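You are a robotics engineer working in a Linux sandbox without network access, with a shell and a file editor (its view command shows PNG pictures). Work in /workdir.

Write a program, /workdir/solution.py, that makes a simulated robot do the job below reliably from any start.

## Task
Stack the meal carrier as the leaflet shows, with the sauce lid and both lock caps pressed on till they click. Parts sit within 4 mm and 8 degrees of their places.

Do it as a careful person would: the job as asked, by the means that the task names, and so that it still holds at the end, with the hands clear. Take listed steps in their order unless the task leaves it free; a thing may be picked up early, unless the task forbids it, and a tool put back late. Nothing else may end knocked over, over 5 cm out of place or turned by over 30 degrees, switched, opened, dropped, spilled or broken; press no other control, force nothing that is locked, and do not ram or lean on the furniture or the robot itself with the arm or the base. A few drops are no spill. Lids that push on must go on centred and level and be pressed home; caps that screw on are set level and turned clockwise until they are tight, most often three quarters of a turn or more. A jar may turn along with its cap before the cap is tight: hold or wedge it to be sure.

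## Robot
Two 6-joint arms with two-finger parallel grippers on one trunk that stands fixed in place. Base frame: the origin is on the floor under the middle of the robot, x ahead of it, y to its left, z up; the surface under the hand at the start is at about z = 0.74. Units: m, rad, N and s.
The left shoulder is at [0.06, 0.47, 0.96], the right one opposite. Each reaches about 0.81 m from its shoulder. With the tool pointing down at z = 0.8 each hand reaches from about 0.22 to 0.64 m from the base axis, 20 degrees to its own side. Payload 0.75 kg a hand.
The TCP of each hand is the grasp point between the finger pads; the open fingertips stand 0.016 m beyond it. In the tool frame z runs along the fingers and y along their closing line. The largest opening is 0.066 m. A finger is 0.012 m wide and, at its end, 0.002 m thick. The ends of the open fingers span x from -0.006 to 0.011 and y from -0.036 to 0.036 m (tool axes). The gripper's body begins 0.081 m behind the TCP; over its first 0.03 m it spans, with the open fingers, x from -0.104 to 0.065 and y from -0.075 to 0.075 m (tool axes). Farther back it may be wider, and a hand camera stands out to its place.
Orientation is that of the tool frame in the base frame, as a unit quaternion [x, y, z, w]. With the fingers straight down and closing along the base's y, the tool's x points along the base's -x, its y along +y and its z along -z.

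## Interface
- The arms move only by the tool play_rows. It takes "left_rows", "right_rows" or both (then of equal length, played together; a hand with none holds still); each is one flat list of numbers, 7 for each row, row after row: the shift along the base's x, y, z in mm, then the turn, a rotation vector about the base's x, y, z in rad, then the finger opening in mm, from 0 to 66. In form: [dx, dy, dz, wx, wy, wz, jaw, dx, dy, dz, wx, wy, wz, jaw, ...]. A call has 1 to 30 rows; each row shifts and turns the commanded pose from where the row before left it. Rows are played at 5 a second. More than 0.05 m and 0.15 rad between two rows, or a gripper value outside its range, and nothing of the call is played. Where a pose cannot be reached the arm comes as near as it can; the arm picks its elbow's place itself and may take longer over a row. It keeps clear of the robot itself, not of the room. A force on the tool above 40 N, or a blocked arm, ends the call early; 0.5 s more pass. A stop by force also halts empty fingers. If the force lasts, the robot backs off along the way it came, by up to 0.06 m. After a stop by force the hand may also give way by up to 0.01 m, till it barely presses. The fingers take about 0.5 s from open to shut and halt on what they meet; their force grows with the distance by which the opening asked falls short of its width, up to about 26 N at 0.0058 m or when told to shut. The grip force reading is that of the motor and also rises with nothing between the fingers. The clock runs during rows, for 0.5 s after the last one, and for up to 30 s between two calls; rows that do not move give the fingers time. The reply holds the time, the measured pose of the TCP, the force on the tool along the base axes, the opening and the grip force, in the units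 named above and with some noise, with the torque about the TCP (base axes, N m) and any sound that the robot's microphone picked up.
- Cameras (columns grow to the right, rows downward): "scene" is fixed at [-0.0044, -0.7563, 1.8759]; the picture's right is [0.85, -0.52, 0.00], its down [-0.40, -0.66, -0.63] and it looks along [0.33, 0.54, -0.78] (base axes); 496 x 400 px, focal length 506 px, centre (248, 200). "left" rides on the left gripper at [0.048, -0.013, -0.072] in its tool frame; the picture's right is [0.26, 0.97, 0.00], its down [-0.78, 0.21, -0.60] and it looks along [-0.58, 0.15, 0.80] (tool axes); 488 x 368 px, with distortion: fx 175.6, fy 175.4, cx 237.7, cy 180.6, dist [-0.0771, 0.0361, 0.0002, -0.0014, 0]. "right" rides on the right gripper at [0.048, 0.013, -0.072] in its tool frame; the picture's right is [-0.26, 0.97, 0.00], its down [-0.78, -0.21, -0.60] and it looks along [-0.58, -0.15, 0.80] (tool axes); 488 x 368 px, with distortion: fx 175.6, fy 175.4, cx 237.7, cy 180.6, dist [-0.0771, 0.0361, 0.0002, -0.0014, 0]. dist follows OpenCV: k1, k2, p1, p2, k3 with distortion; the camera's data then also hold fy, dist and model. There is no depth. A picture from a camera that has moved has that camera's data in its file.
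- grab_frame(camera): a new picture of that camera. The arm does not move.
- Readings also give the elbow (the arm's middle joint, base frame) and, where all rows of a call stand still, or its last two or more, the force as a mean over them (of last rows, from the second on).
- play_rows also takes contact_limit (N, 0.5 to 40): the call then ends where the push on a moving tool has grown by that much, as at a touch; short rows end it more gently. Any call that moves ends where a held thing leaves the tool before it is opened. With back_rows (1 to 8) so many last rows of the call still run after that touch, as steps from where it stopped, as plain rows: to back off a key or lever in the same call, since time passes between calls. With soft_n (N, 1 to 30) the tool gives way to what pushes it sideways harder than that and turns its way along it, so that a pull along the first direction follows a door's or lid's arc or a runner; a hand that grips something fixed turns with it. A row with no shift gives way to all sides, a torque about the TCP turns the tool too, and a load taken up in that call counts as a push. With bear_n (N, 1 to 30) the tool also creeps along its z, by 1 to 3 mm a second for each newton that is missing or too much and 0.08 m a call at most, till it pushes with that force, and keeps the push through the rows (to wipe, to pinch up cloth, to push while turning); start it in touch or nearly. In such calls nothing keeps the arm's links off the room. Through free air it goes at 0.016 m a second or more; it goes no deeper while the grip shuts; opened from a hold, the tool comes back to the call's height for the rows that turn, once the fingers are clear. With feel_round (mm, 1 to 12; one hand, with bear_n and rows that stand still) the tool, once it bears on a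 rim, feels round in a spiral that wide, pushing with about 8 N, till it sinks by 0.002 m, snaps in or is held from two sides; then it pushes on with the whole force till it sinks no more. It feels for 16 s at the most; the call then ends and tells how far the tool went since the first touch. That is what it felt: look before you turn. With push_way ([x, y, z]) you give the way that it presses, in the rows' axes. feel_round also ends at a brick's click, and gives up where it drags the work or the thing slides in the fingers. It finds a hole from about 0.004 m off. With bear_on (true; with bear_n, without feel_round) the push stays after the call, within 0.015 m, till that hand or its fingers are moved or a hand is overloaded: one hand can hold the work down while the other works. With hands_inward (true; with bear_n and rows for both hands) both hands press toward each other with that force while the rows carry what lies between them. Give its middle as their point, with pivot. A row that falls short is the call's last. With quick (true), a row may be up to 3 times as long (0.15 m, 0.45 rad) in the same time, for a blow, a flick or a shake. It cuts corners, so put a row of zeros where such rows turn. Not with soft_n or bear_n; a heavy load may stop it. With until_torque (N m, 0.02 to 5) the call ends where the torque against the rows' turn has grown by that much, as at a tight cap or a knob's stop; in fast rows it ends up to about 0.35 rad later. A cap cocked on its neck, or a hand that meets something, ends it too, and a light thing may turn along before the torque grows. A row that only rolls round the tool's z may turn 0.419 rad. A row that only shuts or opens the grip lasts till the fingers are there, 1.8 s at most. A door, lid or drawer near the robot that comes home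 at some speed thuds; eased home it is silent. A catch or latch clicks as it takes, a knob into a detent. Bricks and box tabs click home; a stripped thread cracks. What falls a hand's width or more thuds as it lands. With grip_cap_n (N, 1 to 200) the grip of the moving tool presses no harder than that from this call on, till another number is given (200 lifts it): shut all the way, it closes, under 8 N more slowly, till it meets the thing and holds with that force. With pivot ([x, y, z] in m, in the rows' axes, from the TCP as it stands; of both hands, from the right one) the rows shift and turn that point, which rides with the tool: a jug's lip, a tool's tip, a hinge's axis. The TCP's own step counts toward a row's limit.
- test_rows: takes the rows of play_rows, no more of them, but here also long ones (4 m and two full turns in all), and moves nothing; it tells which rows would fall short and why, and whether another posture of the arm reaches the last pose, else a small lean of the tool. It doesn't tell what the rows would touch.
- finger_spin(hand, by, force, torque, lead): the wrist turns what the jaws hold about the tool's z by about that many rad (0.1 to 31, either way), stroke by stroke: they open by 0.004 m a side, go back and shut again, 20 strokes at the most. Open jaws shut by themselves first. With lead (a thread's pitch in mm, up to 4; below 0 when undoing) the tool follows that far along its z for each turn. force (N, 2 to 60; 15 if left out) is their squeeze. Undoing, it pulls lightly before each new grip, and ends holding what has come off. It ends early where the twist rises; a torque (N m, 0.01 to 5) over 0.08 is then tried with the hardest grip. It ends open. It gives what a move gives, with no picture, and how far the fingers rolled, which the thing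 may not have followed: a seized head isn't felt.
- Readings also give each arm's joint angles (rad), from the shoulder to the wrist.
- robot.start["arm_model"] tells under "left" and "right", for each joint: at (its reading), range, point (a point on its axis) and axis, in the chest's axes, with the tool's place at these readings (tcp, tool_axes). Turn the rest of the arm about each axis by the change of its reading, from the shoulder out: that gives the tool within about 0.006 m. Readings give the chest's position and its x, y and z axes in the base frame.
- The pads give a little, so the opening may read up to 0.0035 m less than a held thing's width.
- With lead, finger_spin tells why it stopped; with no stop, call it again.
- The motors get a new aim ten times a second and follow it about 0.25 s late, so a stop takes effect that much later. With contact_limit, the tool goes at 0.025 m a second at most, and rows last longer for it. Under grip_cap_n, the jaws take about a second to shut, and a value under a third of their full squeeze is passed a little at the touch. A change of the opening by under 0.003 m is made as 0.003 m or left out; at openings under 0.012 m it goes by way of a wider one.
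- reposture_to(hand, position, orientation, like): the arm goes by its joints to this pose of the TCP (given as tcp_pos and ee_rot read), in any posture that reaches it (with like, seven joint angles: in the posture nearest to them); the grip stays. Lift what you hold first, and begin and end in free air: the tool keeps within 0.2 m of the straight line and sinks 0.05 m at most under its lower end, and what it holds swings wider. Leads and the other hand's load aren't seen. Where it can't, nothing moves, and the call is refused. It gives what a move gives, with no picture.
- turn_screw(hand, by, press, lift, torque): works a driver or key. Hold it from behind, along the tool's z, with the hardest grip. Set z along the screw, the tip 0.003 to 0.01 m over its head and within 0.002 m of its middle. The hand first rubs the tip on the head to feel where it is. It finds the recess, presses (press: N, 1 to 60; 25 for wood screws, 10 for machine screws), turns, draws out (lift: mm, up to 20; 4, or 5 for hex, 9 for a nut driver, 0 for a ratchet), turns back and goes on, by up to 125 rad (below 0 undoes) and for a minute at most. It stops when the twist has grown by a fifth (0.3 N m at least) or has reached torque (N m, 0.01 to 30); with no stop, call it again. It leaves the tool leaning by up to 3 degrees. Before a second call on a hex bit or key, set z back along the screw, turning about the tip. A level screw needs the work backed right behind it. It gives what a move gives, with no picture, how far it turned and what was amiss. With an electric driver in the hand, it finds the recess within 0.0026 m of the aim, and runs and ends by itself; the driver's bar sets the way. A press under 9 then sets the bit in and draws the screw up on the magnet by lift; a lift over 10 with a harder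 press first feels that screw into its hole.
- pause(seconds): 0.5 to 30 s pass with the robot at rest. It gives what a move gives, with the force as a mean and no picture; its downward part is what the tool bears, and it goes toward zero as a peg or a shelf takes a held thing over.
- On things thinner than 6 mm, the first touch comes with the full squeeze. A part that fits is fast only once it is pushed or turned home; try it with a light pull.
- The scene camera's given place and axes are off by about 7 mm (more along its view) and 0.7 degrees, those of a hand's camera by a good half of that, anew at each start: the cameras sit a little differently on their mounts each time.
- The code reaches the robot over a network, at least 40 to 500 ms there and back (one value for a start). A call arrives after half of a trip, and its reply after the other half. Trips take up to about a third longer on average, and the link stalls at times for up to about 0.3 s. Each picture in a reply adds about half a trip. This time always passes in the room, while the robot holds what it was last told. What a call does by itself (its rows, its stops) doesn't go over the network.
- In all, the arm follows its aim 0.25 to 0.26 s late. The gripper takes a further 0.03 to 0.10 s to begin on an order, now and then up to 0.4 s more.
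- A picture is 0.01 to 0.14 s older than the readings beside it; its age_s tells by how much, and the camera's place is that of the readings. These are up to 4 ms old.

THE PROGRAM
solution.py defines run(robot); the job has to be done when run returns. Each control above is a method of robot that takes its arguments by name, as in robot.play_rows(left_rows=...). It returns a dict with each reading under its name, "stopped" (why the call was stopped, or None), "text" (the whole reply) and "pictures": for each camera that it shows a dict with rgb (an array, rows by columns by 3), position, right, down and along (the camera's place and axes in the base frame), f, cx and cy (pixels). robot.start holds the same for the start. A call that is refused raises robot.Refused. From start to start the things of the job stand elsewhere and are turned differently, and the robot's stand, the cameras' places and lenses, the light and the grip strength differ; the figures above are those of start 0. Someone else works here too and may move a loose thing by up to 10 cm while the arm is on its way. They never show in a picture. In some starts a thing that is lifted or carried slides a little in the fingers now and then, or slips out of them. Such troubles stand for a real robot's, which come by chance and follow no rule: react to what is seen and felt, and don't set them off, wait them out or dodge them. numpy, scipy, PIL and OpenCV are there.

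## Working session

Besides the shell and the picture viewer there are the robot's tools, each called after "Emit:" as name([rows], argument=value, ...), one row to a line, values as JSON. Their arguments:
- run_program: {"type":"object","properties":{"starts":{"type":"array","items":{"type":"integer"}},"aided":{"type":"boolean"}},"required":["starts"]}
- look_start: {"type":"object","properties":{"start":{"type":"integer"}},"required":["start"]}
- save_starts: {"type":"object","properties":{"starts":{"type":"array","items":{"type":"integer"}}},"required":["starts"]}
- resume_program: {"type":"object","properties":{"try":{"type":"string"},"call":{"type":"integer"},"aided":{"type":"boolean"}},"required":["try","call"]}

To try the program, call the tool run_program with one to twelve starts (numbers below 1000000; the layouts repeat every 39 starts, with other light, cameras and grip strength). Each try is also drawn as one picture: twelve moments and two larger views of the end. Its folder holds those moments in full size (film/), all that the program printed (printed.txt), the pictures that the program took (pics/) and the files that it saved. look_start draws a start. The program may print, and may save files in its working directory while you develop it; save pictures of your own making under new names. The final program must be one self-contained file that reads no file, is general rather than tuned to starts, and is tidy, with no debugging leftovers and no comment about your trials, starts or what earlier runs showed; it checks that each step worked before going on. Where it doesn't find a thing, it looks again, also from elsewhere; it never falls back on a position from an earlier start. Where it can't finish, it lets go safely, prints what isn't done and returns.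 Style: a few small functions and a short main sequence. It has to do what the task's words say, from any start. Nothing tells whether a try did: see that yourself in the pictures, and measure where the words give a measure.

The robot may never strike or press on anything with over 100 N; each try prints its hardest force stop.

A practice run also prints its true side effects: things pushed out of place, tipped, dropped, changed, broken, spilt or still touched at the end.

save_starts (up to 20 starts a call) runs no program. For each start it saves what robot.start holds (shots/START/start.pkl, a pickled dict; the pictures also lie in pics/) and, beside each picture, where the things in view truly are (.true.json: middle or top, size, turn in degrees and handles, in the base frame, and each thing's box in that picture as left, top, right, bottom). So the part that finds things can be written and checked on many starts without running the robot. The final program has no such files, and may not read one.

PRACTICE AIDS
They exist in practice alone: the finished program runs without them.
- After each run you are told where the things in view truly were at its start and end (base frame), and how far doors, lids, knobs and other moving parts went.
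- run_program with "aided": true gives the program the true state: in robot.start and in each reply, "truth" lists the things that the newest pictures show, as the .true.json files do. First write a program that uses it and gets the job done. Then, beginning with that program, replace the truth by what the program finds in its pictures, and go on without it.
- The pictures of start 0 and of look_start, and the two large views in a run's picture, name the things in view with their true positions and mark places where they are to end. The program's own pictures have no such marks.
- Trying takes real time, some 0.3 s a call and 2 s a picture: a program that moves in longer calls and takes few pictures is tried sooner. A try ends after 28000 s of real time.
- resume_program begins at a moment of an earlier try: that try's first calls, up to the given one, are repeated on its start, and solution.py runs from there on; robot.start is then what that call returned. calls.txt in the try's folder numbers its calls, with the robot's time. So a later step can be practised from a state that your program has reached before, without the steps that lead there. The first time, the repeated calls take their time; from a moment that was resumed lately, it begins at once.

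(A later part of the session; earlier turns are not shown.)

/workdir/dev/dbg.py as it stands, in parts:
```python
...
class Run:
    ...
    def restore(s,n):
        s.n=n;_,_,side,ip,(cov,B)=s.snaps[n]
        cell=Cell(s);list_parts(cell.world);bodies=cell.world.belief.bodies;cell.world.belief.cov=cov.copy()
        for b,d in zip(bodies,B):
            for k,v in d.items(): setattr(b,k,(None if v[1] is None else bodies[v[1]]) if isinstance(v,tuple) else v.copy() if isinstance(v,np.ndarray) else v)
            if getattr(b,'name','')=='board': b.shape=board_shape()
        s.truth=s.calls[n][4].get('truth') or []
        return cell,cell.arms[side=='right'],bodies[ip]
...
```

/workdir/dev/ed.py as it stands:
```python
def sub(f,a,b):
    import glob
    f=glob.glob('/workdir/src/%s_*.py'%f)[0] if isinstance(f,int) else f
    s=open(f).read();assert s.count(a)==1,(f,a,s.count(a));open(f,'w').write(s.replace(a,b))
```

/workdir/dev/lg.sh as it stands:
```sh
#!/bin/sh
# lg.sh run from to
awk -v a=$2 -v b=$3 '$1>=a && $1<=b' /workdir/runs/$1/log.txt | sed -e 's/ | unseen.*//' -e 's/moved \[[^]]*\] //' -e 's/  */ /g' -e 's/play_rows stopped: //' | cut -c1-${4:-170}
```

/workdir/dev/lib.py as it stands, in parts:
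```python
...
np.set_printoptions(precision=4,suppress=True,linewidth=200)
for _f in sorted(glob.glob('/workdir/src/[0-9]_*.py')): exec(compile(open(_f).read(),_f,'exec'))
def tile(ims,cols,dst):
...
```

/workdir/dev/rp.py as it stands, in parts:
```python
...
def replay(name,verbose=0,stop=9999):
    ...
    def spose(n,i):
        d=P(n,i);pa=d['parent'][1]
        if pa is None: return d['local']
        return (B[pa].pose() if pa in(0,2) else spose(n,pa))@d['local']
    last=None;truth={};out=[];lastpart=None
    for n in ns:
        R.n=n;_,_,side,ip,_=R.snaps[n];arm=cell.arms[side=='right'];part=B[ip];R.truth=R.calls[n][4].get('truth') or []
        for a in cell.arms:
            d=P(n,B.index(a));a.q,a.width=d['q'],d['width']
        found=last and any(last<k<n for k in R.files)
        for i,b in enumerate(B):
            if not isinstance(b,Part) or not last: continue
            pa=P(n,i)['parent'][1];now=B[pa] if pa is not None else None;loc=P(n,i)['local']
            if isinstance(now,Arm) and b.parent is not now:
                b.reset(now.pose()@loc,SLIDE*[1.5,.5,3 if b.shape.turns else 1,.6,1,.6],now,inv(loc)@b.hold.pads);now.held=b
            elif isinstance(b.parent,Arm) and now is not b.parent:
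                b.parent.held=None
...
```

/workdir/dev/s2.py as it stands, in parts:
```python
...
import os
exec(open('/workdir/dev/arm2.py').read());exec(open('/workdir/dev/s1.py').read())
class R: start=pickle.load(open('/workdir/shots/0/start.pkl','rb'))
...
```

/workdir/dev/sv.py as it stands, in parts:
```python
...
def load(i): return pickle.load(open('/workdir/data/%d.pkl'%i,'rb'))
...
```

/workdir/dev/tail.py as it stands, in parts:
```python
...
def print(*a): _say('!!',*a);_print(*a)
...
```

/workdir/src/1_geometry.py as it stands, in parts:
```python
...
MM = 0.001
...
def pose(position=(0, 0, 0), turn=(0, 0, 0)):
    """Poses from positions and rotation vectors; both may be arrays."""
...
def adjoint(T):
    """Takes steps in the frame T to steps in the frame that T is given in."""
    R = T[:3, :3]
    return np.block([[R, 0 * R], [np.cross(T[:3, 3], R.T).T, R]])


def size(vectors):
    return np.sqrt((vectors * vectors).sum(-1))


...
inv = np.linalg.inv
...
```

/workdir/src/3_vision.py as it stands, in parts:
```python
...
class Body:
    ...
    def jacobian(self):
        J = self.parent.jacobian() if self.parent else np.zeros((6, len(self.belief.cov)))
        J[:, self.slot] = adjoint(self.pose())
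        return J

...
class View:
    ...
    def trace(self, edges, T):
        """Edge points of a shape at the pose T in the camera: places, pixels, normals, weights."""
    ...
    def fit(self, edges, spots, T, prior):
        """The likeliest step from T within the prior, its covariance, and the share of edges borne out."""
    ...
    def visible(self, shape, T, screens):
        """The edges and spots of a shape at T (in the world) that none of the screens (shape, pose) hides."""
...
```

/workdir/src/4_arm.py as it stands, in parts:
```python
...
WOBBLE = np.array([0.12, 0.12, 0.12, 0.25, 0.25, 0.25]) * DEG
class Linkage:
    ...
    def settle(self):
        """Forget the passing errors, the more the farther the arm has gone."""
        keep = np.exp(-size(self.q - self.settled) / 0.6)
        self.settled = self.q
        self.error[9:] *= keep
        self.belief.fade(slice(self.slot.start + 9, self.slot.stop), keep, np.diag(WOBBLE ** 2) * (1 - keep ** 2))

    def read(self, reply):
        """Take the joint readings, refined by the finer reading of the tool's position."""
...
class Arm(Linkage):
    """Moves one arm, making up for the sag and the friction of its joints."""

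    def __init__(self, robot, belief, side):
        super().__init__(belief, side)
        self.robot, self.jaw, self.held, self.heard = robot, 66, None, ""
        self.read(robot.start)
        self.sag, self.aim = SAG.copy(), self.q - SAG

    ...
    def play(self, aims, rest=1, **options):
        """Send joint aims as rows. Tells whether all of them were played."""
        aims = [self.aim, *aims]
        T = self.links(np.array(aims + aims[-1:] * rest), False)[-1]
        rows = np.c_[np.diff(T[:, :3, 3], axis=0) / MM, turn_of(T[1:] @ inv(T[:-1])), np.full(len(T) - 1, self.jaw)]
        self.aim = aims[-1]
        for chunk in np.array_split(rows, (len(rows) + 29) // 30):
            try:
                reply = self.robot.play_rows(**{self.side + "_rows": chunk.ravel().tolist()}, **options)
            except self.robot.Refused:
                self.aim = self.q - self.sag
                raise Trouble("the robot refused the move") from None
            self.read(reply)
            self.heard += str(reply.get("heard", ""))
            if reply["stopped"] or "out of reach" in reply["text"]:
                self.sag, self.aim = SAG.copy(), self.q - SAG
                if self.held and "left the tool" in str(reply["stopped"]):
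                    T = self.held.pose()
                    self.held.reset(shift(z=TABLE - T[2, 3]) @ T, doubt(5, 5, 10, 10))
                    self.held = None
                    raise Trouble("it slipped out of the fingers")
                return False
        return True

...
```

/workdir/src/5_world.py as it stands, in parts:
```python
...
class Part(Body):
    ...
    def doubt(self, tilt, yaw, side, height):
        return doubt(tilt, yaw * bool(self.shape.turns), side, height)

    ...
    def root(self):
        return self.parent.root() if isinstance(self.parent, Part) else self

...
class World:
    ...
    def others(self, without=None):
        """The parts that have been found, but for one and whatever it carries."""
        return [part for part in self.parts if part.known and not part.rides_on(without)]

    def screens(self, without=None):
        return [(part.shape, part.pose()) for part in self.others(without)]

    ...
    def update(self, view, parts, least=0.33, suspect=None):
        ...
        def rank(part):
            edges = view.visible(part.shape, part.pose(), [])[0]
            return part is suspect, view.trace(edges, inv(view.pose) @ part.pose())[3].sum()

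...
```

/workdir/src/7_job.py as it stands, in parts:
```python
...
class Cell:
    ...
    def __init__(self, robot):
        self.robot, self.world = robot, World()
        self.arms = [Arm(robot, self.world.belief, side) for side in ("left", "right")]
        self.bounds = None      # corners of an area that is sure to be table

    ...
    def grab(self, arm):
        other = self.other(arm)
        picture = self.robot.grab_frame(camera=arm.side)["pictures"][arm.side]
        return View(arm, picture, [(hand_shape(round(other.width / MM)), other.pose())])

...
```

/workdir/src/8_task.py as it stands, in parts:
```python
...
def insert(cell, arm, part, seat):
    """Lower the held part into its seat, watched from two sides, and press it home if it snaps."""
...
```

```bash
cd /workdir; cat > dev/anchor.py <<'E'
"""how often a wider arm doubt gives a much better fit of the largest standing part"""
from dbg import *
for r in sys.argv[1:]:
    R=Run(r);out=[];N=0
    for n in sorted(k for k in R.snaps if k in R.files):
        cell,arm,part=R.restore(n);w=cell.world
        near=[o for o in w.others() if size(o.pose()[:2,3]-part.pose()[:2,3])<.2 and o is not part and o.root().name=='frame']
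        if not near or not part.parent: continue
        view=cell.grab(arm);arm.settle();view.pose=arm.camera.pose();c=[]
        for p in near:
            e,s=view.visible(p.shape,p.pose(),w.screens()+view.screens)
            if len(e)>12: c.append((view.trace(e,inv(view.pose)@p.pose())[3].sum(),p,e,s))
        if not c: continue
        wt,p,e,s=max(c,key=lambda x:x[0]);T=p.pose();rel=inv(view.pose)@T
        H=adjoint(inv(T))@(p.jacobian()-arm.camera.jacobian());prior=H@w.belief.cov@H.T+np.diag(doubt(.2,.2,.3,.3)**2)
        Hw=H[:,arm.slot][:,9:];a=view.fit(e,s,rel,prior);b=view.fit(e,s,rel,prior+Hw@np.diag((4*WOBBLE)**2)@Hw.T);N+=1
        if b.quality>a.quality*1.12+1/wt or size(a.step[3:])>.003: out.append('   %d %s %s(%s) w%d q%.2f->%.2f step %s -> %s sd %s'%(n,arm.side[0],p.name,part.name,wt,a.quality,b.quality,(T[:3,:3]@a.step[3:]/MM).round(1),(T[:3,:3]@b.step[3:]/MM).round(1),(np.sqrt(np.diag(prior)[3:])/MM).round(1)))
    print(r,N);print('\n'.join(out),flush=True)
E
(python dev/anchor.py 025_start0 025_start1 025_start3 > v/a.txt 2>&1 & python dev/anchor.py 025_start11 025_start13 025_start27 > v/b.txt 2>&1; wait; cat v/a.txt v/b.txt); python - <<'E'
import pickle,numpy as np
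L=pickle.load(open('/workdir/runs/025_start1/log.pkl','rb'))
for e in L:
    if e[0]=='call' and e[1] in (106,208,336,354,372,389,392,400,403): print(e[1],np.delete(e[4].get('left_joint angles',[0]*7),2) if 'left_joint angles' in e[4] else [np.delete(x[4]['left_joint angles'],2) for x in L if x[0]=='call' and x[1]<e[1] and 'left_joint angles' in x[4]][-1])
E
```

```text
025_start0 106
   93 r frame(blue pot) w149 q0.69->0.69 step [-1.8  0.1  2.6] -> [-1.7 -0.2  3.2] sd [3.3 2.5 2.2]
   108 l frame(blue pot) w29 q0.58->0.69 step [-0.4  1.2 -0.8] -> [0.3 0.9 0.1] sd [1.4 1.3 1.1]
   192 l blue pot(lid) w168 q0.46->0.59 step [ 0.9 -1.6  0.7] -> [ 1.6 -1.4  3. ] sd [0.5 0.5 0.4]
   201 l blue pot(lid) w151 q0.35->0.58 step [ 0.6 -0.7  0. ] -> [ 1.6 -0.3  3.9] sd [0.6 0.6 0.4]
   206 l frame(lid) w121 q0.43->0.59 step [ 0.5  0.2 -0. ] -> [ 1.  -0.   3.8] sd [0.4 0.4 0.4]
   233 r frame(yellow pot) w120 q0.54->0.62 step [0.1 0.6 0.1] -> [0.7 0.5 3.3] sd [0.6 0.6 0.4]
   240 r frame(yellow pot) w144 q0.51->0.59 step [0.4 0.2 0.2] -> [1.7 0.  3.8] sd [0.4 0.4 0.4]
   258 l yellow pot(sauce tub) w249 q0.43->0.53 step [ 0.9 -0.7  0.3] -> [ 1.1 -1.   2.2] sd [0.5 0.5 0.4]
   269 l yellow pot(sauce tub) w238 q0.41->0.51 step [ 0.5 -0.5  0.4] -> [ 1.1 -0.2  3.3] sd [0.6 0.6 0.4]
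   274 l yellow pot(sauce tub) w282 q0.43->0.51 step [ 0.  -0.1  0.5] -> [0.8 0.4 3.3] sd [0.4 0.4 0.3]
   351 l yellow pot(lid) w182 q0.42->0.47 step [ 0.6 -0.7  0.5] -> [ 1.4 -0.7  1.7] sd [0.5 0.5 0.4]
   362 l frame(lid) w152 q0.41->0.56 step [ 1.2 -0.5  0.2] -> [2.5 0.7 4.2] sd [0.6 0.6 0.4]
   367 l frame(lid) w150 q0.42->0.57 step [ 0.5 -0.   0.2] -> [1.7 1.4 4.2] sd [0.4 0.4 0.4]
   397 r frame(red pot) w77 q0.49->0.62 step [-0.8 -1.   0. ] -> [-1.6 -2.7  2.4] sd [0.7 0.6 0.5]
   404 r frame(red pot) w91 q0.44->0.59 step [-0.2 -0.4  0.1] -> [-0.5 -2.1  2.6] sd [0.4 0.4 0.4]
   424 r frame(lid) w60 q0.56->0.61 step [3.2 3.3 2. ] -> [3.8 3.4 2.9] sd [1.3 1.3 1. ]
   436 l red pot(lid) w110 q0.37->0.44 step [-1.   0.1  0.1] -> [-1.6  0.3  1.7] sd [0.6 0.6 0.4]
   476 r frame(handle) w106 q0.46->0.56 step [0.2 0.1 0. ] -> [ 1.1 -0.7  2.9] sd [0.4 0.4 0.4]
   561 r yellow pot(lock cap) w74 q0.50->0.52 step [ 3.2 -0.2  0.7] -> [ 4.2  0.3 -1.5] sd [2.  2.1 1.5]
   578 l frame(lock cap) w72 q0.31->0.52 step [-0.1  0.1 -0. ] -> [-0.  -2.9  3. ] sd [0.4 0.4 0.4]
025_start1 104
   174 l blue pot(lid) w270 q0.56->0.57 step [ 2.4 -2.5  1.6] -> [ 2.3 -3.   1.5] sd [1.9 1.3 1.7]
   189 l blue pot(lid) w119 q0.47->0.55 step [ 0.3 -1.1  0.6] -> [ 1.1 -0.   2.9] sd [0.6 0.6 0.4]
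   241 l yellow pot(sauce tub) w296 q0.44->0.50 step [-0.1 -2.8  2.2] -> [ 0.1 -3.8  3.5] sd [1.9 1.3 1.9]
   245 l yellow pot(sauce tub) w240 q0.43->0.52 step [ 0.8 -0.7  0.2] -> [ 1.3 -1.4  1.9] sd [0.5 0.5 0.4]
   253 l yellow pot(sauce tub) w230 q0.41->0.50 step [ 0.2 -0.8  0.5] -> [ 0.4 -1.2  2.6] sd [0.6 0.6 0.4]
   258 l yellow pot(sauce tub) w268 q0.43->0.50 step [-0.2 -0.2  0.6] -> [ 0.1 -0.7  2.4] sd [0.4 0.4 0.3]
   274 l yellow pot(sauce lid) w278 q0.44->0.46 step [-2.6  1.6 -2. ] -> [-2.4  0.5 -2.9] sd [2.  1.4 1.7]
   313 l yellow pot(lid) w194 q0.38->0.50 step [ 0.1 -0.4  0.7] -> [ 0.5 -1.2  3.3] sd [0.5 0.5 0.4]
   317 r yellow pot(lid) w31 q0.62->0.82 step [ 1.3 -0.1  0.6] -> [ 0.  -0.3  2.6] sd [1.1 1.1 0.8]
   318 l yellow pot(lid) w124 q0.32->0.58 step [-0.1 -0.1  0.2] -> [ 0.2 -0.4  3.8] sd [0.7 0.6 0.4]
   323 l yellow pot(lid) w122 q0.32->0.62 step [-0.2  0.3  0.1] -> [0.1 0.5 4.2] sd [0.5 0.5 0.4]
   342 r frame(red pot) w96 q0.47->0.55 step [-0.5 -0.8 -0. ] -> [-1.  -1.9  0.2] sd [0.5 0.5 0.4]
   355 r frame(red pot) w107 q0.46->0.53 step [-0.3 -0.5  0. ] -> [-0.6 -1.5  0.6] sd [0.4 0.4 0.4]
   384 l red pot(lid) w121 q0.31->0.51 step [ 0.7 -0.7  0.2] -> [ 0.8 -0.9  3. ] sd [0.7 0.6 0.4]
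   389 l frame(lid) w120 q0.55->0.63 step [0.4 0.1 0.1] -> [1.2 0.9 2.2] sd [0.4 0.4 0.4]
   403 l lid(handle) w83 q0.71->0.71 step [-1.9  2.6 -1.3] -> [-2.   2.6 -1.3] sd [1.9 1.7 1.4]
   408 l lid(handle) w80 q0.21->0.72 step [-1.7  0.8 -0.7] -> [ 0.3  4.2 -1.2] sd [0.9 0.9 0.8]
   413 l lid(handle) w88 q0.69->0.70 step [ 0.4  4.2 -0.6] -> [ 0.5  4.2 -0.6] sd [1.2 1.1 1. ]
   414 r frame(handle) w126 q0.45->0.52 step [1.  0.6 0.2] -> [1.7 0.4 1.8] sd [0.7 0.7 0.4]
   416 l lid(handle) w91 q0.69->0.69 step [ 0.3  4.3 -1.2] -> [ 0.3  4.3 -1.2] sd [1.3 1.2 1.1]
   417 r frame(handle) w138 q0.46->0.53 step [ 0.4 -0.1  0.1] -> [ 1.1 -0.2  1.5] sd [0.5 0.5 0.4]
   427 l lid(handle) w88 q0.69->0.70 step [-0.4  3.6 -1.3] -> [-0.4  3.6 -1.2] sd [1.3 1.2 1.2]
   428 r frame(handle) w127 q0.38->0.50 step [ 0.  -0.2  0.1] -> [ 1.9 -1.6  2.8] sd [0.6 0.6 0.4]
   433 r frame(handle) w132 q0.38->0.49 step [-0.1 -0.3  0. ] -> [ 1.4 -2.2  2.9] sd [0.4 0.4 0.4]
   570 r yellow pot(lock cap) w90 q0.50->0.51 step [ 2.8 -1.7  0.4] -> [ 2.9 -1.6  0.2] sd [2.  2.1 1.5]
025_start3 101
   144 l frame(blue pot) w27 q0.53->0.64 step [-0.4 -0.6  0.2] -> [ 1.3 -4.3  0.7] sd [1.5 1.6 1.3]
   201 r blue pot(lid) w172 q0.27->0.43 step [-0.3  0.3  0.3] -> [1.3 1.5 2.8] sd [0.5 0.6 0.4]
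   212 r blue pot(lid) w142 q0.33->0.41 step [-0.1  1.8  0.3] -> [1.4 1.3 4.2] sd [0.8 0.8 0.4]
   216 l blue pot(lid) w50 q0.40->0.49 step [ 1.1 -0.1  0.8] -> [ 1.1 -1.1  2.6] sd [1.4 1.4 1. ]
   217 r blue pot(lid) w120 q0.22->0.45 step [-0.2  0.4  0.2] -> [1.7 0.4 4. ] sd [0.4 0.5 0.4]
   237 l frame(yellow pot) w31 q0.30->0.47 step [ 1.1  0.8 -0.1] -> [ 4.  -0.5  0.2] sd [2.5 2.5 1.4]
   242 l frame(yellow pot) w26 q0.20->0.45 step [-0.1 -0.1 -0. ] -> [ 3.7 -7.6  3.7] sd [1.5 1.5 1. ]
   252 l frame(yellow pot) w25 q0.31->0.42 step [ 0.9 -0.5  0.2] -> [15.5 -4.6  4.4] sd [1.4 1.4 0.9]
   255 l frame(yellow pot) w24 q0.32->0.54 step [2.7 0.2 0.5] -> [13.7  1.5  3. ] sd [1.6 1.6 1.1]
   282 l frame(yellow pot) w20 q0.48->0.61 step [-0.7  0.3 -0.3] -> [13.7  5.4  3.5] sd [1.1 1.  0.8]
   323 r frame(sauce tub) w44 q0.47->0.55 step [-0.5 -0.2 -0.5] -> [-1.2  1.4 -1. ] sd [1.8 1.5 1.5]
   405 l yellow pot(sauce lid) w199 q0.46->0.53 step [ 0.8 -0.6  0.6] -> [ 0.4 -0.3  2.7] sd [0.6 0.6 0.4]
   443 l yellow pot(lid) w130 q0.40->0.48 step [-0.6  0.7 -0. ] -> [-0.2  1.  -1.6] sd [0.6 0.6 0.4]
   465 l frame(red pot) w18 q0.42->0.53 step [ 2.8 -2.   0.9] -> [ 5.2 -1.3  1.2] sd [1.6 1.6 1. ]
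   474 l frame(red pot) w21 q0.43->0.54 step [0.4 0.1 0. ] -> [ 6.2 -1.9  1.8] sd [1.4 1.4 0.9]
   481 l frame(red pot) w23 q0.52->0.57 step [ 2.5 -2.2  1. ] -> [ 4.  -1.   0.9] sd [1.7 1.6 1. ]
   497 l red pot(lid) w137 q0.58->0.59 step [ 2.2 -1.   2. ] -> [ 2.3 -1.1  1.9] sd [1.8 1.4 1.8]
   501 l red pot(lid) w123 q0.40->0.54 step [ 0.2 -0.6  0.2] -> [ 0.7 -0.7  1.1] sd [0.5 0.5 0.4]
   511 r red pot(lid) w55 q0.58->0.72 step [ 0.6  0.7 -0.4] -> [ 1.9  1.7 -2.9] sd [1.  1.1 0.7]
   529 l lid(handle) w63 q0.65->0.66 step [-0.2  2.8 -1.8] -> [-0.3  2.7 -2.1] sd [1.7 1.8 1.4]
   564 r handle(lock cap) w65 q0.46->0.55 step [0.7 0.6 0.4] -> [ 2.8  1.8 -3.5] sd [0.8 0.8 0.8]
025_start11 100
   64 l frame(sauce tub) w55 q0.48->0.57 step [-0.4  0.3 -0. ] -> [-2.6 -0.8  1.3] sd [0.9 1.  1. ]
   107 r frame(blue pot) w192 q0.49->0.49 step [ 1.7 -3.1 -1.3] -> [ 1.9 -3.5 -1.1] sd [3.4 2.7 2.3]
   120 r frame(blue pot) w137 q0.36->0.46 step [-0.8 -1.   0.1] -> [ 0.1 -3.4  0.3] sd [0.7 0.7 0.5]
   139 r blue pot(divider) w241 q0.47->0.47 step [ 0.5 -3.3 -1. ] -> [ 0.5 -3.4 -1. ] sd [2.5 2.4 1.5]
   141 l blue pot(divider) w215 q0.56->0.58 step [-2.3 -1.9  1.3] -> [-2.6 -2.2  1.1] sd [1.9 1.5 1.7]
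   145 l blue pot(divider) w177 q0.52->0.61 step [-1.2  0.3 -0.1] -> [-1.6  0.1  1.4] sd [0.5 0.5 0.4]
   176 l blue pot(lid) w247 q0.51->0.51 step [ 2.2 -2.2  2.4] -> [ 2.2 -2.4  2.4] sd [2.2 1.6 1.7]
   231 l frame(yellow pot) w37 q0.39->0.61 step [-0.1  0.   0. ] -> [ 4.4 -3.4  1.9] sd [0.7 0.8 0.7]
   253 l yellow pot(sauce tub) w206 q0.68->0.68 step [ 2.1  3.4 -0.3] -> [ 2.1  3.4 -0.3] sd [2.2 2.  1.4]
   255 r yellow pot(sauce tub) w301 q0.43->0.45 step [2.7 0.6 1.2] -> [2.4 0.8 0.7] sd [1.9 1.4 1.8]
   259 r yellow pot(sauce tub) w261 q0.35->0.46 step [0.5 0.4 0.4] -> [1.2 1.  2.2] sd [0.5 0.5 0.4]
   267 r yellow pot(sauce tub) w252 q0.34->0.45 step [0.9 0.9 0.6] -> [1.6 0.8 3. ] sd [0.6 0.6 0.4]
   272 r yellow pot(sauce tub) w292 q0.38->0.46 step [0.7 0.2 0.4] -> [ 1.4 -1.1  3.2] sd [0.4 0.4 0.3]
   307 l yellow pot(sauce lid) w271 q0.50->0.50 step [ 0.5 -2.9  1.7] -> [ 0.1 -3.5  1.4] sd [1.9 1.5 1.7]
   340 l yellow pot(lid) w250 q0.49->0.49 step [ 3.  -1.9  1.8] -> [ 3.3 -2.2  1.7] sd [1.8 1.2 1.7]
   355 l frame(lid) w100 q0.47->0.55 step [-0.   0.1  0.1] -> [-0.5  0.8  1.5] sd [0.4 0.4 0.4]
   369 l frame(red pot) w24 q0.41->0.43 step [ 2.  -2.9  1.1] -> [ 2.2 -3.1  1.7] sd [2.4 2.4 1.4]
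   374 l frame(red pot) w35 q0.32->0.47 step [ 3.4 -3.5  1.6] -> [ 2.2 -7.   3.6] sd [1.5 1.5 1. ]
   384 l frame(red pot) w32 q0.45->0.55 step [ 2.9 -2.8  1.1] -> [ 3.7 -2.6  2.1] sd [1.4 1.4 0.9]
   391 l frame(red pot) w35 q0.49->0.55 step [ 2.7 -3.2  1.3] -> [ 3.7 -7.6  2.9] sd [1.5 1.5 1. ]
   408 l red pot(lid) w155 q0.58->0.59 step [ 2.  -0.8  2.2] -> [ 2.  -0.8  2.4] sd [1.9 1.5 1.7]
   419 r red pot(lid) w76 q0.44->0.52 step [0.7 1.4 1. ] -> [0.7 1.5 5.1] sd [1.  1.  0.8]
   438 l lid(handle) w104 q0.71->0.71 step [ 3.3  1.3 -0.7] -> [ 3.3  1.3 -0.8] sd [1.9 1.6 1.4]
   440 r lid(handle) w155 q0.63->0.63 step [ 3.1 -0.6 -0.5] -> [ 3.1 -0.6 -0.5] sd [1.6 1.5 1.7]
   464 r frame(handle) w103 q0.38->0.44 step [ 0.3 -0.3  0.1] -> [ 0.8 -0.7  2.2] sd [0.6 0.6 0.4]
   486 l handle(lock cap) w109 q0.54->0.58 step [ 2.1 -3.2  1.7] -> [ 1.2 -4.9 -0.8] sd [1.8 1.6 1.8]
   517 r yellow pot(lock cap) w110 q0.52->0.54 step [ 1.2 -2.9 -1.4] -> [ 1.5 -2.5 -2.8] sd [1.8 2.2 1.7]
   519 l handle(lock cap) w76 q0.55->0.60 step [ 2.  -2.2  2.8] -> [ 1.2 -3.7  1.8] sd [1.6 1.1 1.5]
   530 l handle(lock cap) w62 q0.57->0.66 step [-0.3  0.7 -0.2] -> [-1.7  0.3 -0. ] sd [0.6 0.6 0.4]
   535 r yellow pot(lock cap) w102 q0.45->0.52 step [-0.1 -0.6 -0.7] -> [ 1.   0.7 -4.3] sd [1.3 1.6 1.3]
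025_start13 93
   95 r frame(blue pot) w197 q0.59->0.59 step [0.5 1.8 2.4] -> [0.5 1.8 2.5] sd [2.6 2.  2.1]
   109 l frame(blue pot) w37 q0.47->0.59 step [-0.6  0.9 -0.5] -> [-2.3 -2.6 -3.8] sd [1.5 1.4 1.1]
   110 r frame(blue pot) w153 q0.51->0.61 step [ 0.4 -0.5 -0.1] -> [ 1.  -1.8 -0.9] sd [0.4 0.4 0.4]
   181 l frame(lid) w138 q0.51->0.57 step [-0.2  0.6 -0.1] -> [-0.3  1.9  0.6] sd [0.4 0.4 0.4]
   211 l frame(yellow pot) w20 q0.46->0.73 step [ 0.2 -0.3  0.2] -> [ 3.2 -4.   2.6] sd [1.1 1.2 0.9]
   226 l yellow pot(sauce tub) w277 q0.50->0.51 step [ 1.2 -1.   2.8] -> [ 1.1 -0.9  2.7] sd [2.  1.3 1.8]
   241 l yellow pot(sauce tub) w215 q0.33->0.45 step [ 0.3 -0.5  1. ] -> [ 1.1 -0.1  3.6] sd [0.6 0.6 0.4]
   246 l yellow pot(sauce tub) w274 q0.38->0.48 step [ 0.  -0.3  0.8] -> [0.  0.5 2.6] sd [0.4 0.5 0.4]
   323 l yellow pot(lid) w184 q0.42->0.48 step [-0.3 -0.6  0.7] -> [ 0.2 -0.3  2.3] sd [0.5 0.5 0.4]
   330 l yellow pot(lid) w133 q0.40->0.55 step [ 0.5 -0.3  0.4] -> [0.8 0.9 3.6] sd [0.6 0.6 0.4]
   370 r frame(red pot) w124 q0.53->0.60 step [ 0.3 -0.1  0.1] -> [ 1.  -0.8  3. ] sd [0.4 0.4 0.4]
   463 l handle(lock cap) w132 q0.43->0.54 step [ 0.4 -1.4  1.4] -> [ 0.6 -0.4  2.4] sd [0.6 0.6 0.4]
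   469 l handle(lock cap) w126 q0.41->0.54 step [ 0.  -0.7  1.4] -> [-0.   0.6  2.7] sd [0.4 0.4 0.4]
   488 r red pot(lock cap) w76 q0.64->0.74 step [ 0.5 -0.1 -0.3] -> [ 1.2 -0.2 -2.5] sd [0.8 0.8 0.7]
025_start27 106
   97 r frame(blue pot) w148 q0.56->0.56 step [-3.5  0.9  0.9] -> [-3.8  1.2  0.4] sd [2.7 2.3 2.1]
   117 r frame(blue pot) w142 q0.40->0.52 step [-0.2 -0.7 -0.2] -> [-0.5 -2.9 -0.5] sd [0.5 0.5 0.5]
   131 l blue pot(divider) w277 q0.51->0.52 step [ 3.3 -0.7  1.1] -> [ 3.2 -0.7  1. ] sd [2.1 1.6 1.8]
   167 l blue pot(lid) w273 q0.47->0.50 step [ 5.2 -1.6  0.7] -> [ 5.5 -1.9  0.7] sd [1.9 1.5 1.7]
   171 l blue pot(lid) w179 q0.50->0.58 step [ 0.9 -1.2  0.3] -> [ 1.7 -1.1  2.4] sd [0.5 0.6 0.4]
   182 l blue pot(lid) w137 q0.42->0.54 step [ 0.3 -1.6  0.4] -> [ 1.3 -0.8  3.9] sd [0.6 0.7 0.4]
   187 l frame(lid) w132 q0.44->0.53 step [ 0.2 -0.1  0.3] -> [1.2 0.4 2. ] sd [0.4 0.4 0.4]
   199 l lid(yellow pot) w46 q0.59->0.61 step [-0.1  3.3 -1.4] -> [ 0.1  3.3 -3.4] sd [2.2 2.2 1.5]
   217 l frame(yellow pot) w25 q0.59->0.75 step [0.3 0.2 0. ] -> [ 2.3 -4.1  2.1] sd [1.1 1.1 0.9]
   232 l yellow pot(sauce tub) w269 q0.42->0.46 step [5.1 0.4 0.2] -> [5.2 0.4 0.7] sd [2.  1.5 1.8]
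   236 l yellow pot(sauce tub) w233 q0.29->0.44 step [ 0.8 -0.5  0.4] -> [ 1.8 -1.6  2.2] sd [0.5 0.5 0.4]
   247 l yellow pot(sauce tub) w227 q0.30->0.44 step [ 1.  -1.   0.9] -> [ 1.  -0.   4.1] sd [0.6 0.6 0.4]
   252 l yellow pot(sauce tub) w261 q0.35->0.46 step [ 0.5 -0.6  0.9] -> [2.  0.4 3.1] sd [0.4 0.5 0.4]
   268 l yellow pot(sauce lid) w266 q0.41->0.48 step [ 0.1  3.  -1.1] -> [ 1.   3.7 -0.2] sd [1.8 1.2 1.6]
   315 l yellow pot(lid) w244 q0.47->0.47 step [ 4.2  0.2 -0.2] -> [ 4.3  0.2 -0.3] sd [1.8 1.3 1.7]
   319 l yellow pot(lid) w165 q0.38->0.47 step [ 0.4 -0.6  0.4] -> [-0.2 -0.8  3.1] sd [0.5 0.5 0.4]
   330 l yellow pot(lid) w152 q0.36->0.48 step [ 0.4 -0.8  0.4] -> [0.3 0.9 3.9] sd [0.6 0.6 0.4]
   333 l yellow pot(lid) w183 q0.41->0.50 step [ 0.1 -0.2  0.4] -> [-0.2  1.6  3.9] sd [0.5 0.5 0.4]
   344 l yellow pot(lid) w157 q0.41->0.52 step [-0.2 -0.4  0.4] -> [-0.4  0.5  4.4] sd [0.7 0.7 0.3]
   348 r yellow pot(lid) w74 q0.48->0.58 step [-0.2  0.6 -0.5] -> [-1.1  1.9  2.5] sd [1.5 1.4 1. ]
   377 l yellow pot(red pot) w31 q0.22->0.27 step [-2.5 -2.1  0.3] -> [  1.8 -17.5   6.7] sd [2.2 2.1 1.5]
   400 l frame(red pot) w54 q0.35->0.48 step [-1.7 -2.2  0.6] -> [2.2 1.  5.9] sd [1.6 1.6 1. ]
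   420 r red pot(lid) w134 q0.60->0.61 step [1.9 2.1 2.1] -> [1.9 2.1 2.2] sd [1.7 1.6 1.6]
   468 r lid(handle) w98 q0.59->0.71 step [0.1 0.3 0.8] -> [ 0.3 -0.3  2. ] sd [0.6 0.6 0.4]
   473 r lid(handle) w101 q0.54->0.71 step [-0.2 -0.1  0.6] -> [-0.  -0.6  2.2] sd [0.4 0.4 0.4]
   502 l handle(lock cap) w79 q0.41->0.53 step [-0.7 -1.1  0.6] -> [ 1.4 -1.3  1.8] sd [0.6 0.6 0.4]
   508 l handle(lock cap) w78 q0.23->0.46 step [-0.2 -0.8  0.9] -> [ 0.6 -1.4  1.8] sd [0.4 0.4 0.4]
106 [0.929 0.379 1.349 0.429 1.412 1.473]
208 [ 1.073  0.398  1.229 -0.01   1.484 -1.845]
336 [1.08  0.403 1.243 0.003 1.478 1.532]
354 [ 1.087  0.405  1.271 -0.01   1.435  1.541]
372 [0.597 0.367 2.173 1.721 1.096 0.634]
389 [0.599 0.37  2.175 1.721 1.094 0.635]
392 [-0.208  0.278  1.976  0.204  1.051  0.714]
400 [-0.157  0.307  2.056  0.204  0.937  0.742]
403 [ 1.215  0.559  0.997 -0.286  1.489 -1.803]
```

```bash
cd /workdir; python - <<'E'
import pickle,numpy as np
np.set_printoptions(precision=4,suppress=True,linewidth=200)
L=pickle.load(open('/workdir/runs/025_start27/log.pkl','rb'))
for e in L:
    if e[0]=='call' and 312<=e[1]<=334:
        d=e[4]
        print(e[1],e[2],list(e[3])[:1],d.get('clock'),np.delete(d['left_joint angles'],2) if 'left_joint angles' in d else list(d),d.get('left_tcp_pos'),[(k,np.array(p['position'])) for k,p in d.get('pictures',{}).items()])
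print([e[4] for e in L if e[0]=='call' and e[1]==319][0]['text'])
E
```

```text
312 play_rows ['right_rows'] 496.7 [ 0.166 -0.41   2.025 -0.047  1.531  0.002] [0.2926, 0.4406, 1.0467] []
313 grab_frame ['camera'] None ['stopped', 'text', 'taken', 'truth', 'pictures'] None [('right', array([ 0.2914, -0.0407,  1.0387]))]
314 play_rows ['left_rows'] 501.4 [0.538 0.555 2.136 1.723 1.18  0.482] [0.3083, 0.1094, 0.8574] []
315 grab_frame ['camera'] None ['stopped', 'text', 'taken', 'truth', 'pictures'] None [('left', array([0.3337, 0.1598, 0.9241]))]
316 play_rows ['right_rows'] 502.6 [0.538 0.555 2.136 1.723 1.18  0.482] [0.3081, 0.1095, 0.8572] []
317 play_rows ['right_rows'] 506.8 [0.539 0.555 2.136 1.724 1.18  0.482] [0.3075, 0.1094, 0.8565] []
318 grab_frame ['camera'] None ['stopped', 'text', 'taken', 'truth', 'pictures'] None [('right', array([ 0.2995, -0.0357,  0.955 ]))]
319 grab_frame ['camera'] None ['stopped', 'text', 'taken', 'truth', 'pictures'] None [('left', array([0.3336, 0.1597, 0.9234]))]
320 play_rows ['right_rows'] 508.5 [0.539 0.557 2.138 1.724 1.178 0.482] [0.3074, 0.1095, 0.8563] []
321 play_rows ['right_rows'] 509.5 [0.539 0.557 2.138 1.724 1.178 0.482] [0.3074, 0.1095, 0.8562] []
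322 play_rows ['right_rows'] 510.4 [0.539 0.557 2.138 1.724 1.178 0.482] [0.3073, 0.1095, 0.8561] []
323 play_rows ['right_rows'] 511.4 [0.539 0.557 2.138 1.724 1.178 0.482] [0.3072, 0.1096, 0.856] []
324 play_rows ['right_rows'] 512.4 [0.539 0.557 2.138 1.724 1.178 0.482] [0.3073, 0.1098, 0.856] []
325 play_rows ['right_rows'] 513.3 [0.539 0.557 2.138 1.724 1.178 0.482] [0.3072, 0.1098, 0.8559] []
326 play_rows ['right_rows'] 514.3 [0.539 0.557 2.138 1.724 1.178 0.482] [0.3072, 0.1098, 0.8558] []
327 play_rows ['right_rows'] 516.6 [0.539 0.557 2.138 1.724 1.178 0.482] [0.3071, 0.1098, 0.8556] []
328 play_rows ['right_rows'] 518.5 [0.539 0.557 2.138 1.724 1.178 0.482] [0.3072, 0.1097, 0.8555] []
329 grab_frame ['camera'] None ['stopped', 'text', 'taken', 'truth', 'pictures'] None [('right', array([ 0.2977, -0.036 ,  0.9376]))]
330 grab_frame ['camera'] None ['stopped', 'text', 'taken', 'truth', 'pictures'] None [('left', array([0.3329, 0.1598, 0.9222]))]
331 play_rows ['right_rows'] 521.6 [0.539 0.559 2.14  1.724 1.178 0.482] [0.3071, 0.1097, 0.8553] []
332 grab_frame ['camera'] None ['stopped', 'text', 'taken', 'truth', 'pictures'] None [('right', array([ 0.2985, -0.0323,  0.9588]))]
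333 grab_frame ['camera'] None ['stopped', 'text', 'taken', 'truth', 'pictures'] None [('left', array([0.3329, 0.1598, 0.922 ]))]
334 play_rows ['right_rows'] 523.3 [0.539 0.559 2.14  1.724 1.178 0.482] [0.3071, 0.1097, 0.8552] []
taken
```

```bash
cd /workdir; cp -r src old/src_v3; python - <<'E'
import sys; sys.path.insert(0,'/workdir/dev')
from ed import sub
sub(4,"""            self.read(reply)
            self.heard +=""","""            for arm in self.pair:    # an arm at rest creeps, too
                arm.read(reply)
            self.heard +=""")
sub(4,"""    def __init__(self, robot, belief, side):
        super().__init__(belief, side)
        self.robot, self.jaw, self.held, self.heard = robot, 66, None, \"\"""","""    def __init__(self, robot, belief, side, pair):
        super().__init__(belief, side)
        self.robot, self.pair, self.jaw, self.held, self.heard = robot, pair, 66, None, \"\"""")
sub(7,"""        self.robot, self.world = robot, World()
        self.arms = [Arm(robot, self.world.belief, side) for side in ("left", "right")]""","""        self.robot, self.world, self.arms = robot, World(), []
        self.arms += [Arm(robot, self.world.belief, side, self.arms) for side in ("left", "right")]""")
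sub(5,"edges = view.visible(part.shape, part.pose(), [])[0]","edges = view.visible(part.shape, part.pose(), self.screens() + view.screens)[0]")
sub('/workdir/dev/rp.py',"d=P(n,B.index(a));a.q,a.width=d['q'],d['width']","a.read(R.calls[max(k for k in R.calls if k<n and 'clock' in R.calls[k][4])][4])")
E
cat > dev/rp.sh <<'E'
python dev/rp.py 0 025_start0 025_start1 025_start3 024_start31 > v/a.txt 2>&1 & python dev/rp.py 0 025_start11 025_start13 025_start27 > v/b.txt 2>&1; wait; cat v/a.txt v/b.txt | grep -v rivals
E
time sh dev/rp.sh
```

```text
025_start0 n 22 rms [0.56 0.6  1.   0.41 0.63] bad [(97, 'blue pot', [-0.1, 1.2, 2.2, -1.1, -0.0])] 
025_start1 n 24 rms [1.18 0.59 1.07 0.54 2.47] bad [(414, 'handle', [3.5, -0.9, -0.3, 1.7, -6.7]), (417, 'handle', [3.7, -0.5, 0.0, 0.7, -7.8]), (428, 'handle', [1.5, -0.8, 1.9, 1.6, -6.0])] 
025_start3 n 24 rms [0.78 1.01 1.06 0.58 0.55] bad [(131, 'blue pot', [-1.5, 0.2, 1.5, -1.1, -0.4]), (138, 'blue pot', [-1.1, -0.0, 1.0, -1.1, -0.4]), (174, 'divider', [-1.1, 2.3, -1.2, 0.8, -0.8]), (253, 'yellow pot', [-1.4, 1.9, 0.4, -0.6, -0.7]), (256, 'yellow pot', [-1.0, 1.6, 1.1, -0.5, -0.3]), (265, 'yellow pot', [-0.9, 2.1, 1.1, -1.1, -0.1]), (268, 'yellow pot', [-0.9, 1.4, 1.5, -1.3, 0.0])] 
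024_start31 n 26 rms [0.49 0.46 1.21 0.64 0.68] bad [(219, 'yellow pot', [-0.1, -0.6, 1.4, 1.8, -0.2]), (245, 'yellow pot', [0.1, -1.2, 1.7, 1.2, 0.3]), (484, 'handle', [-1.2, 0.0, 1.3, -1.1, 0.9])] 
025_start11 n 22 rms [1.21 0.8  1.24 0.57 0.51] bad [(120, 'blue pot', [-1.0, -0.9, 3.4, -1.7, -0.4]), (214, 'yellow pot', [-2.5, -0.3, 1.4, -1.1, -0.7]), (225, 'yellow pot', [-2.9, 0.6, 1.2, -0.6, 0.5]), (375, 'red pot', [-2.1, 2.1, 0.5, -0.2, 0.2]), (385, 'red pot', [-2.1, 2.1, 0.2, 0.4, 1.0])] 
025_start13 n 20 rms [0.45 0.6  1.35 0.38 1.01] bad [] 
025_start27 n 24 rms [0.78 0.82 0.75 0.37 0.45] bad [(468, 'handle', [-1.1, 1.6, 0.4, -0.2, 0.4])] 
real	3m55.972s
user	6m23.276s
sys	0m12.115s
```

```bash
cd /workdir; (SHOW="[374,375,384,385]" python dev/rp.py 1 025_start11 > v/a.txt; cp v/dbg.png v/dbg_a.png ) ; grep -E 'pot' v/a.txt | cut -c1-120; dev/lg.sh 025_start11 365 392 190
```

```text
start11 105 l blue pot q0.51 [ 0.  -2.7  4.8  0.3 -1. ] !!!
start11 107 r blue pot q0.46 [-1.6 -0.5  2.9 -0.5  0.9] !!!
start11 110 l blue pot q0.51 [-0.8 -1.7  3.  -0.7 -0.7] !!!
start11 111 r blue pot q0.45 [-0.6 -0.4  3.1 -0.8 -0.6] 
start11 119 l blue pot q0.52 [-0.7 -1.8  3.6 -1.7 -0.5] !!!
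start11 120 r blue pot q0.46 [-1.  -0.9  3.4 -1.7 -0.4] !!!
start11 208 l yellow pot q0.80 [-3.4 -1.   2.1 -0.6  0.3] !!!
start11 210 r yellow pot q0.55 [-1.8 -0.4  1.7 -0.5  0.8] !!!
start11 213 l yellow pot q0.79 [-3.7 -0.5  1.6 -1.5 -0.8] !!!
start11 214 r yellow pot q0.42 [-2.5 -0.3  1.4 -1.1 -0.7] !!!
start11 224 l yellow pot q0.78 [-3.8  1.   1.2 -0.4  0.2] !!!
start11 225 r yellow pot q0.42 [-2.9  0.6  1.2 -0.6  0.5] !!!
start11 369 l red pot q0.68 [-1.8  1.9 -0.8  0.8 -0.2] !!!
start11 371 r red pot q0.51 [-2.   1.9  1.1  0.2  0. ] !!!
start11 374 l red pot q0.74 [-2.6  2.6  0.9  0.1  0.1] !!!
start11 375 r red pot q0.42 [-2.1  2.1  0.5 -0.2  0.2] !!!
start11 384 l red pot q0.76 [-2.8  2.6  0.5 -0.7  0.9] !!!
start11 385 r red pot q0.43 [-2.1  2.1  0.2  0.4  1. ] !!!
025_start11 n 16 rms [1.29 0.91 1.39 0.64 0.58] bad [(120, 'blue pot', [-1.0, -0.9, 3.4, -1.7, -0.4]), (214, 'yellow pot
 365 699.3 width 2.5
 367 701.3 look l q0.68 w72 red pot err[2.2 0.7 -0.2] y0.4 t1/1 true[430 486] foot777
 369 706.9 look l q0.71 w69 red pot err[-0.7 -5.0 0.6] y0.2 t2/2 true[315 11] foot941 | q0.31 frame err[0.1 -5.0 -0.3] y-0.6 t0/0 true[317 8] foot740
 371 711.5 look r q0.49 w129 red pot err[-1.3 -3.7 1.1] y0.3 t2/2 true[316 10] foot941 | q0.57 frame err[0.2 -5.0 -0.4] y-0.4 t0/0 true[317 8] foot740
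 374 716.3 look l q0.71 w69 red pot err[-0.8 -4.2 1.3] y0.3 t1/1 true[316 8] foot906 | q0.22 frame err[0.3 -5.1 -0.4] y-0.6 t0/0 true[317 8] foot740
 375 716.3 look r q0.44 w292 red pot err[-1.3 -4.5 0.6] y-0.1 t1/1 true[316 8] foot905 | q0.55 frame err[-0.1 -5.3 -0.3] y-0.6 t0/0 true[317 8] foot740
 381 724.9 home [0.3 -0.4 0.7] [-0.0 -0.0 -0.0]
 383 729.7 press 2 [0.2 -0.7 0.8] [-0.2 -0.1 -0.1]
 384 729.7 look l q0.76 w68 red pot err[-1.3 -4.6 0.9] y-0.5 t0/0 true[318 8] foot880 | q0.09 frame err[0.0 -5.3 -0.3] y-0.7 t0/0 true[317 8] foot740
 385 729.7 look r q0.43 w278 red pot err[-2.1 -5.3 0.1] y0.3 t1/0 true[318 8] foot880 | q0.50 frame err[-1.1 -6.0 -0.3] y-0.7 t0/0 true[317 8] foot740
 387 735.1 press 2 [0.5 0.2 -0.4] [-0.2 -0.1 -0.1]
 388 737.3 press 0 [0.6 0.3 -0.4] [0.1 -0.1 -0.2]
 388 737.3 release
 391 740.5 look l q0.65 w128 red pot err[-2.0 -5.2 0.4] y-0.8 t0/0 true[318 7] foot859 | q0.23 frame err[-1.0 -6.0 -0.4] y-0.8 t0/0 true[317 8] foot740
 392 740.5 look r q0.39 w249 red pot err[-2.1 -5.5 0.2] y0.0 t0/0 true[318 7] foot859 | q0.50 frame err[-1.1 -6.2 -0.4] y-0.6 t0/0 true[317 8] foot740
 392 740.5 STACK lid
 392 740.5 pick lid right tilt 15
```

View /workdir/v/dbg_a.png

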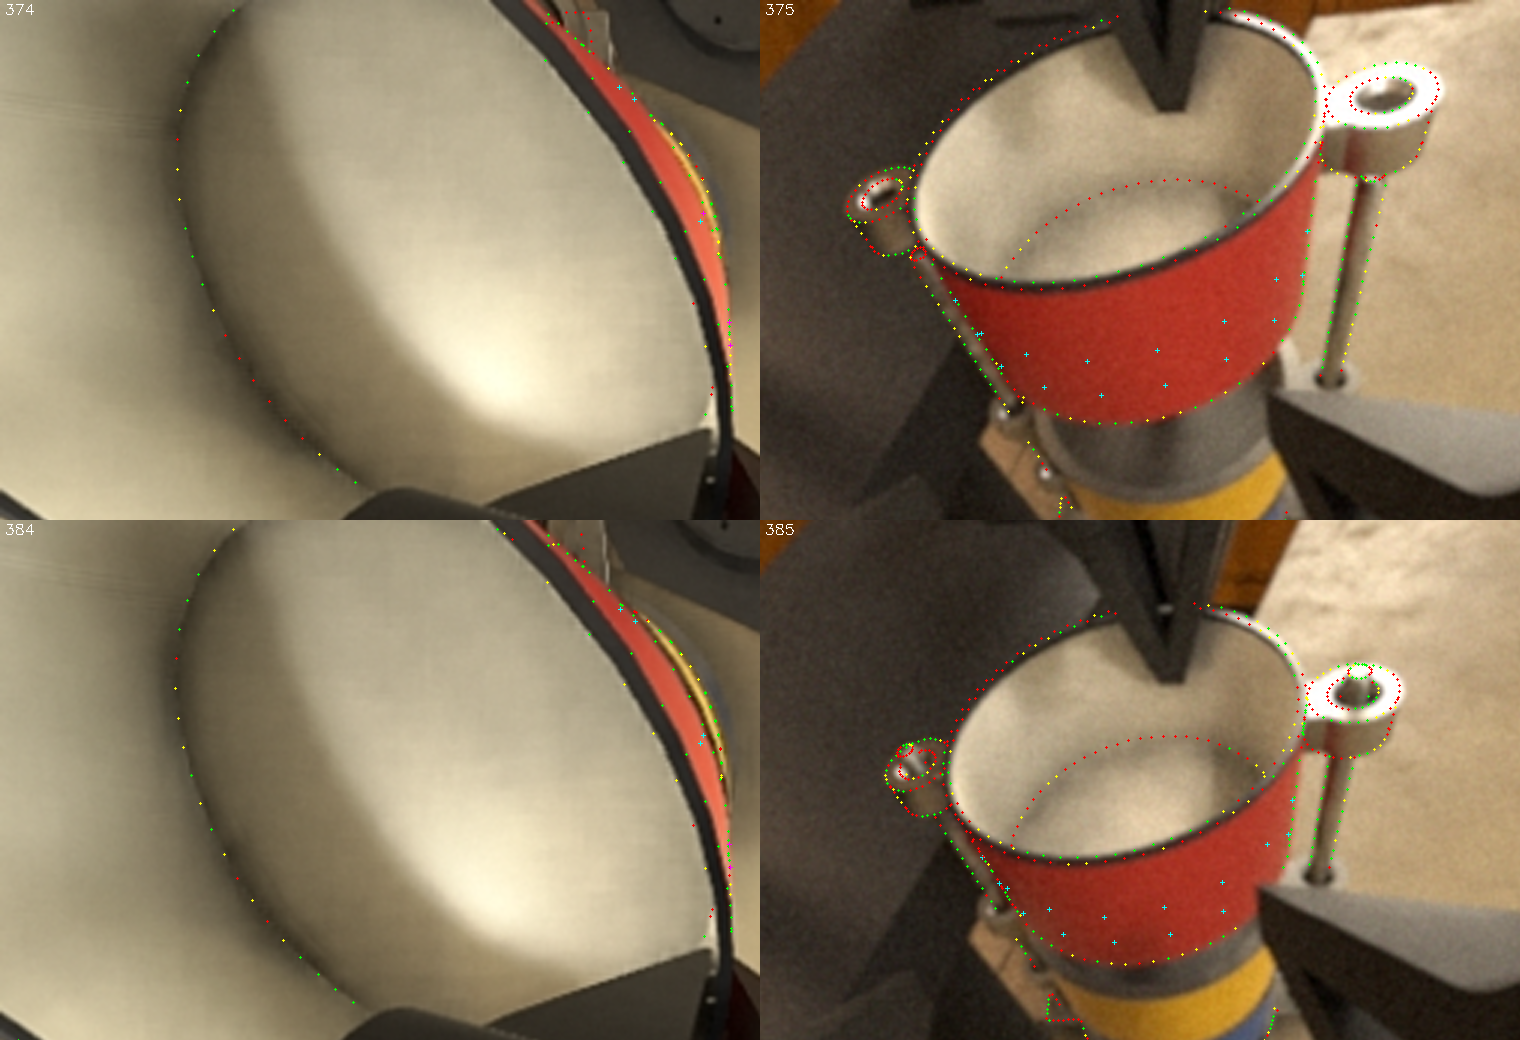

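```bash
cd /workdir; python - <<'E'
import sys; sys.path.insert(0,'/workdir/dev')
from ed import sub
sub('/workdir/dev/lib.py',"for _f in sorted(glob.glob('/workdir/src/[0-9]_*.py')): exec(compile(open(_f).read(),_f,'exec'))",
"""_src={_f:open(_f).read() for _f in sorted(glob.glob(os.environ.get('SRC','/workdir/src')+'/[0-9]_*.py'))}
for _k in filter(None,os.environ.get('VAR','').split('+')):
    for _a,_b in eval(open('/workdir/dev/variants.txt').read())[_k]:
        assert sum(t.count(_a) for t in _src.values())==1,_a
        _src={f:t.replace(_a,_b) for f,t in _src.items()}
for _f,_t in _src.items(): exec(compile(_t,_f,'exec'))""")
E
cat > dev/variants.txt <<'E'
{'old':[("edges = view.visible(part.shape, part.pose(), self.screens() + view.screens)[0]","edges = view.visible(part.shape, part.pose(), [])[0]")],
 'w40':[("view.trace(edges, relative)[3].sum() < 10:","view.trace(edges, relative)[3].sum() < (10 if part.radius<.05 else 40):")],
 'wob':[("WOBBLE = np.array([0.12, 0.12, 0.12, 0.25, 0.25, 0.25])","WOBBLE = np.array([0.2, 0.2, 0.2, 0.4, 0.4, 0.4])")],
 'var':[("EDGE_VARIANCE = 0.7","EDGE_VARIANCE = 2")],
 'lw':[("EDGE_VARIANCE * slack ** 2","EDGE_VARIANCE * slack ** 2 * (1 + (40 / weights.sum()) ** 2)")],
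}
E
cat > dev/ev.py <<'E'
from rp import *
RUNS=eval(os.environ.get('RUNS',"['025_start0','025_start1','025_start3','025_start11','025_start13','025_start27','024_start31']"))
al=[]
for a in RUNS:
    al+=[(a[9:],)+x[1:] for x in replay(a) if x[0]=='rel' and not(a=='025_start1' and 412<x[1]<430)]
r=np.array([x[3] for x in al]);e=size(r[:,:2])+abs(r[:,3])*1.2
k=lambda s:np.array([s in x[2] for x in al])
print(os.environ.get('VAR'),'n',len(r),'rms',np.sqrt((r**2).mean(0)).round(2),'e',e.mean().round(2),{s:e[k(s)].mean().round(2).item() for s in('pot','divider','lid','tub','handle','cap')},'\n    worst',['%s:%d %s %.1f'%(*al[i][:3],e[i]) for i in np.argsort(-e)[:8]],flush=True)
E
cat > dev/evs.sh <<'E'
rm -rf /tmp/srcv; cp -r src /tmp/srcv
echo "$@" | tr ' ' '\n' | xargs -P 2 -I{} sh -c 'v={}; [ $v = base ] && v=; SRC=/tmp/srcv VAR=$v python dev/ev.py >> v/ev.txt 2>&1'
E
rm -f v/ev.txt; sh dev/evs.sh base old w40 lw w40+wob w40+var; cat v/ev.txt
```

```text
Still running in the background as job /tmp/bash_jobs.1000/bf6df1368cd6 (pid 20753).
```

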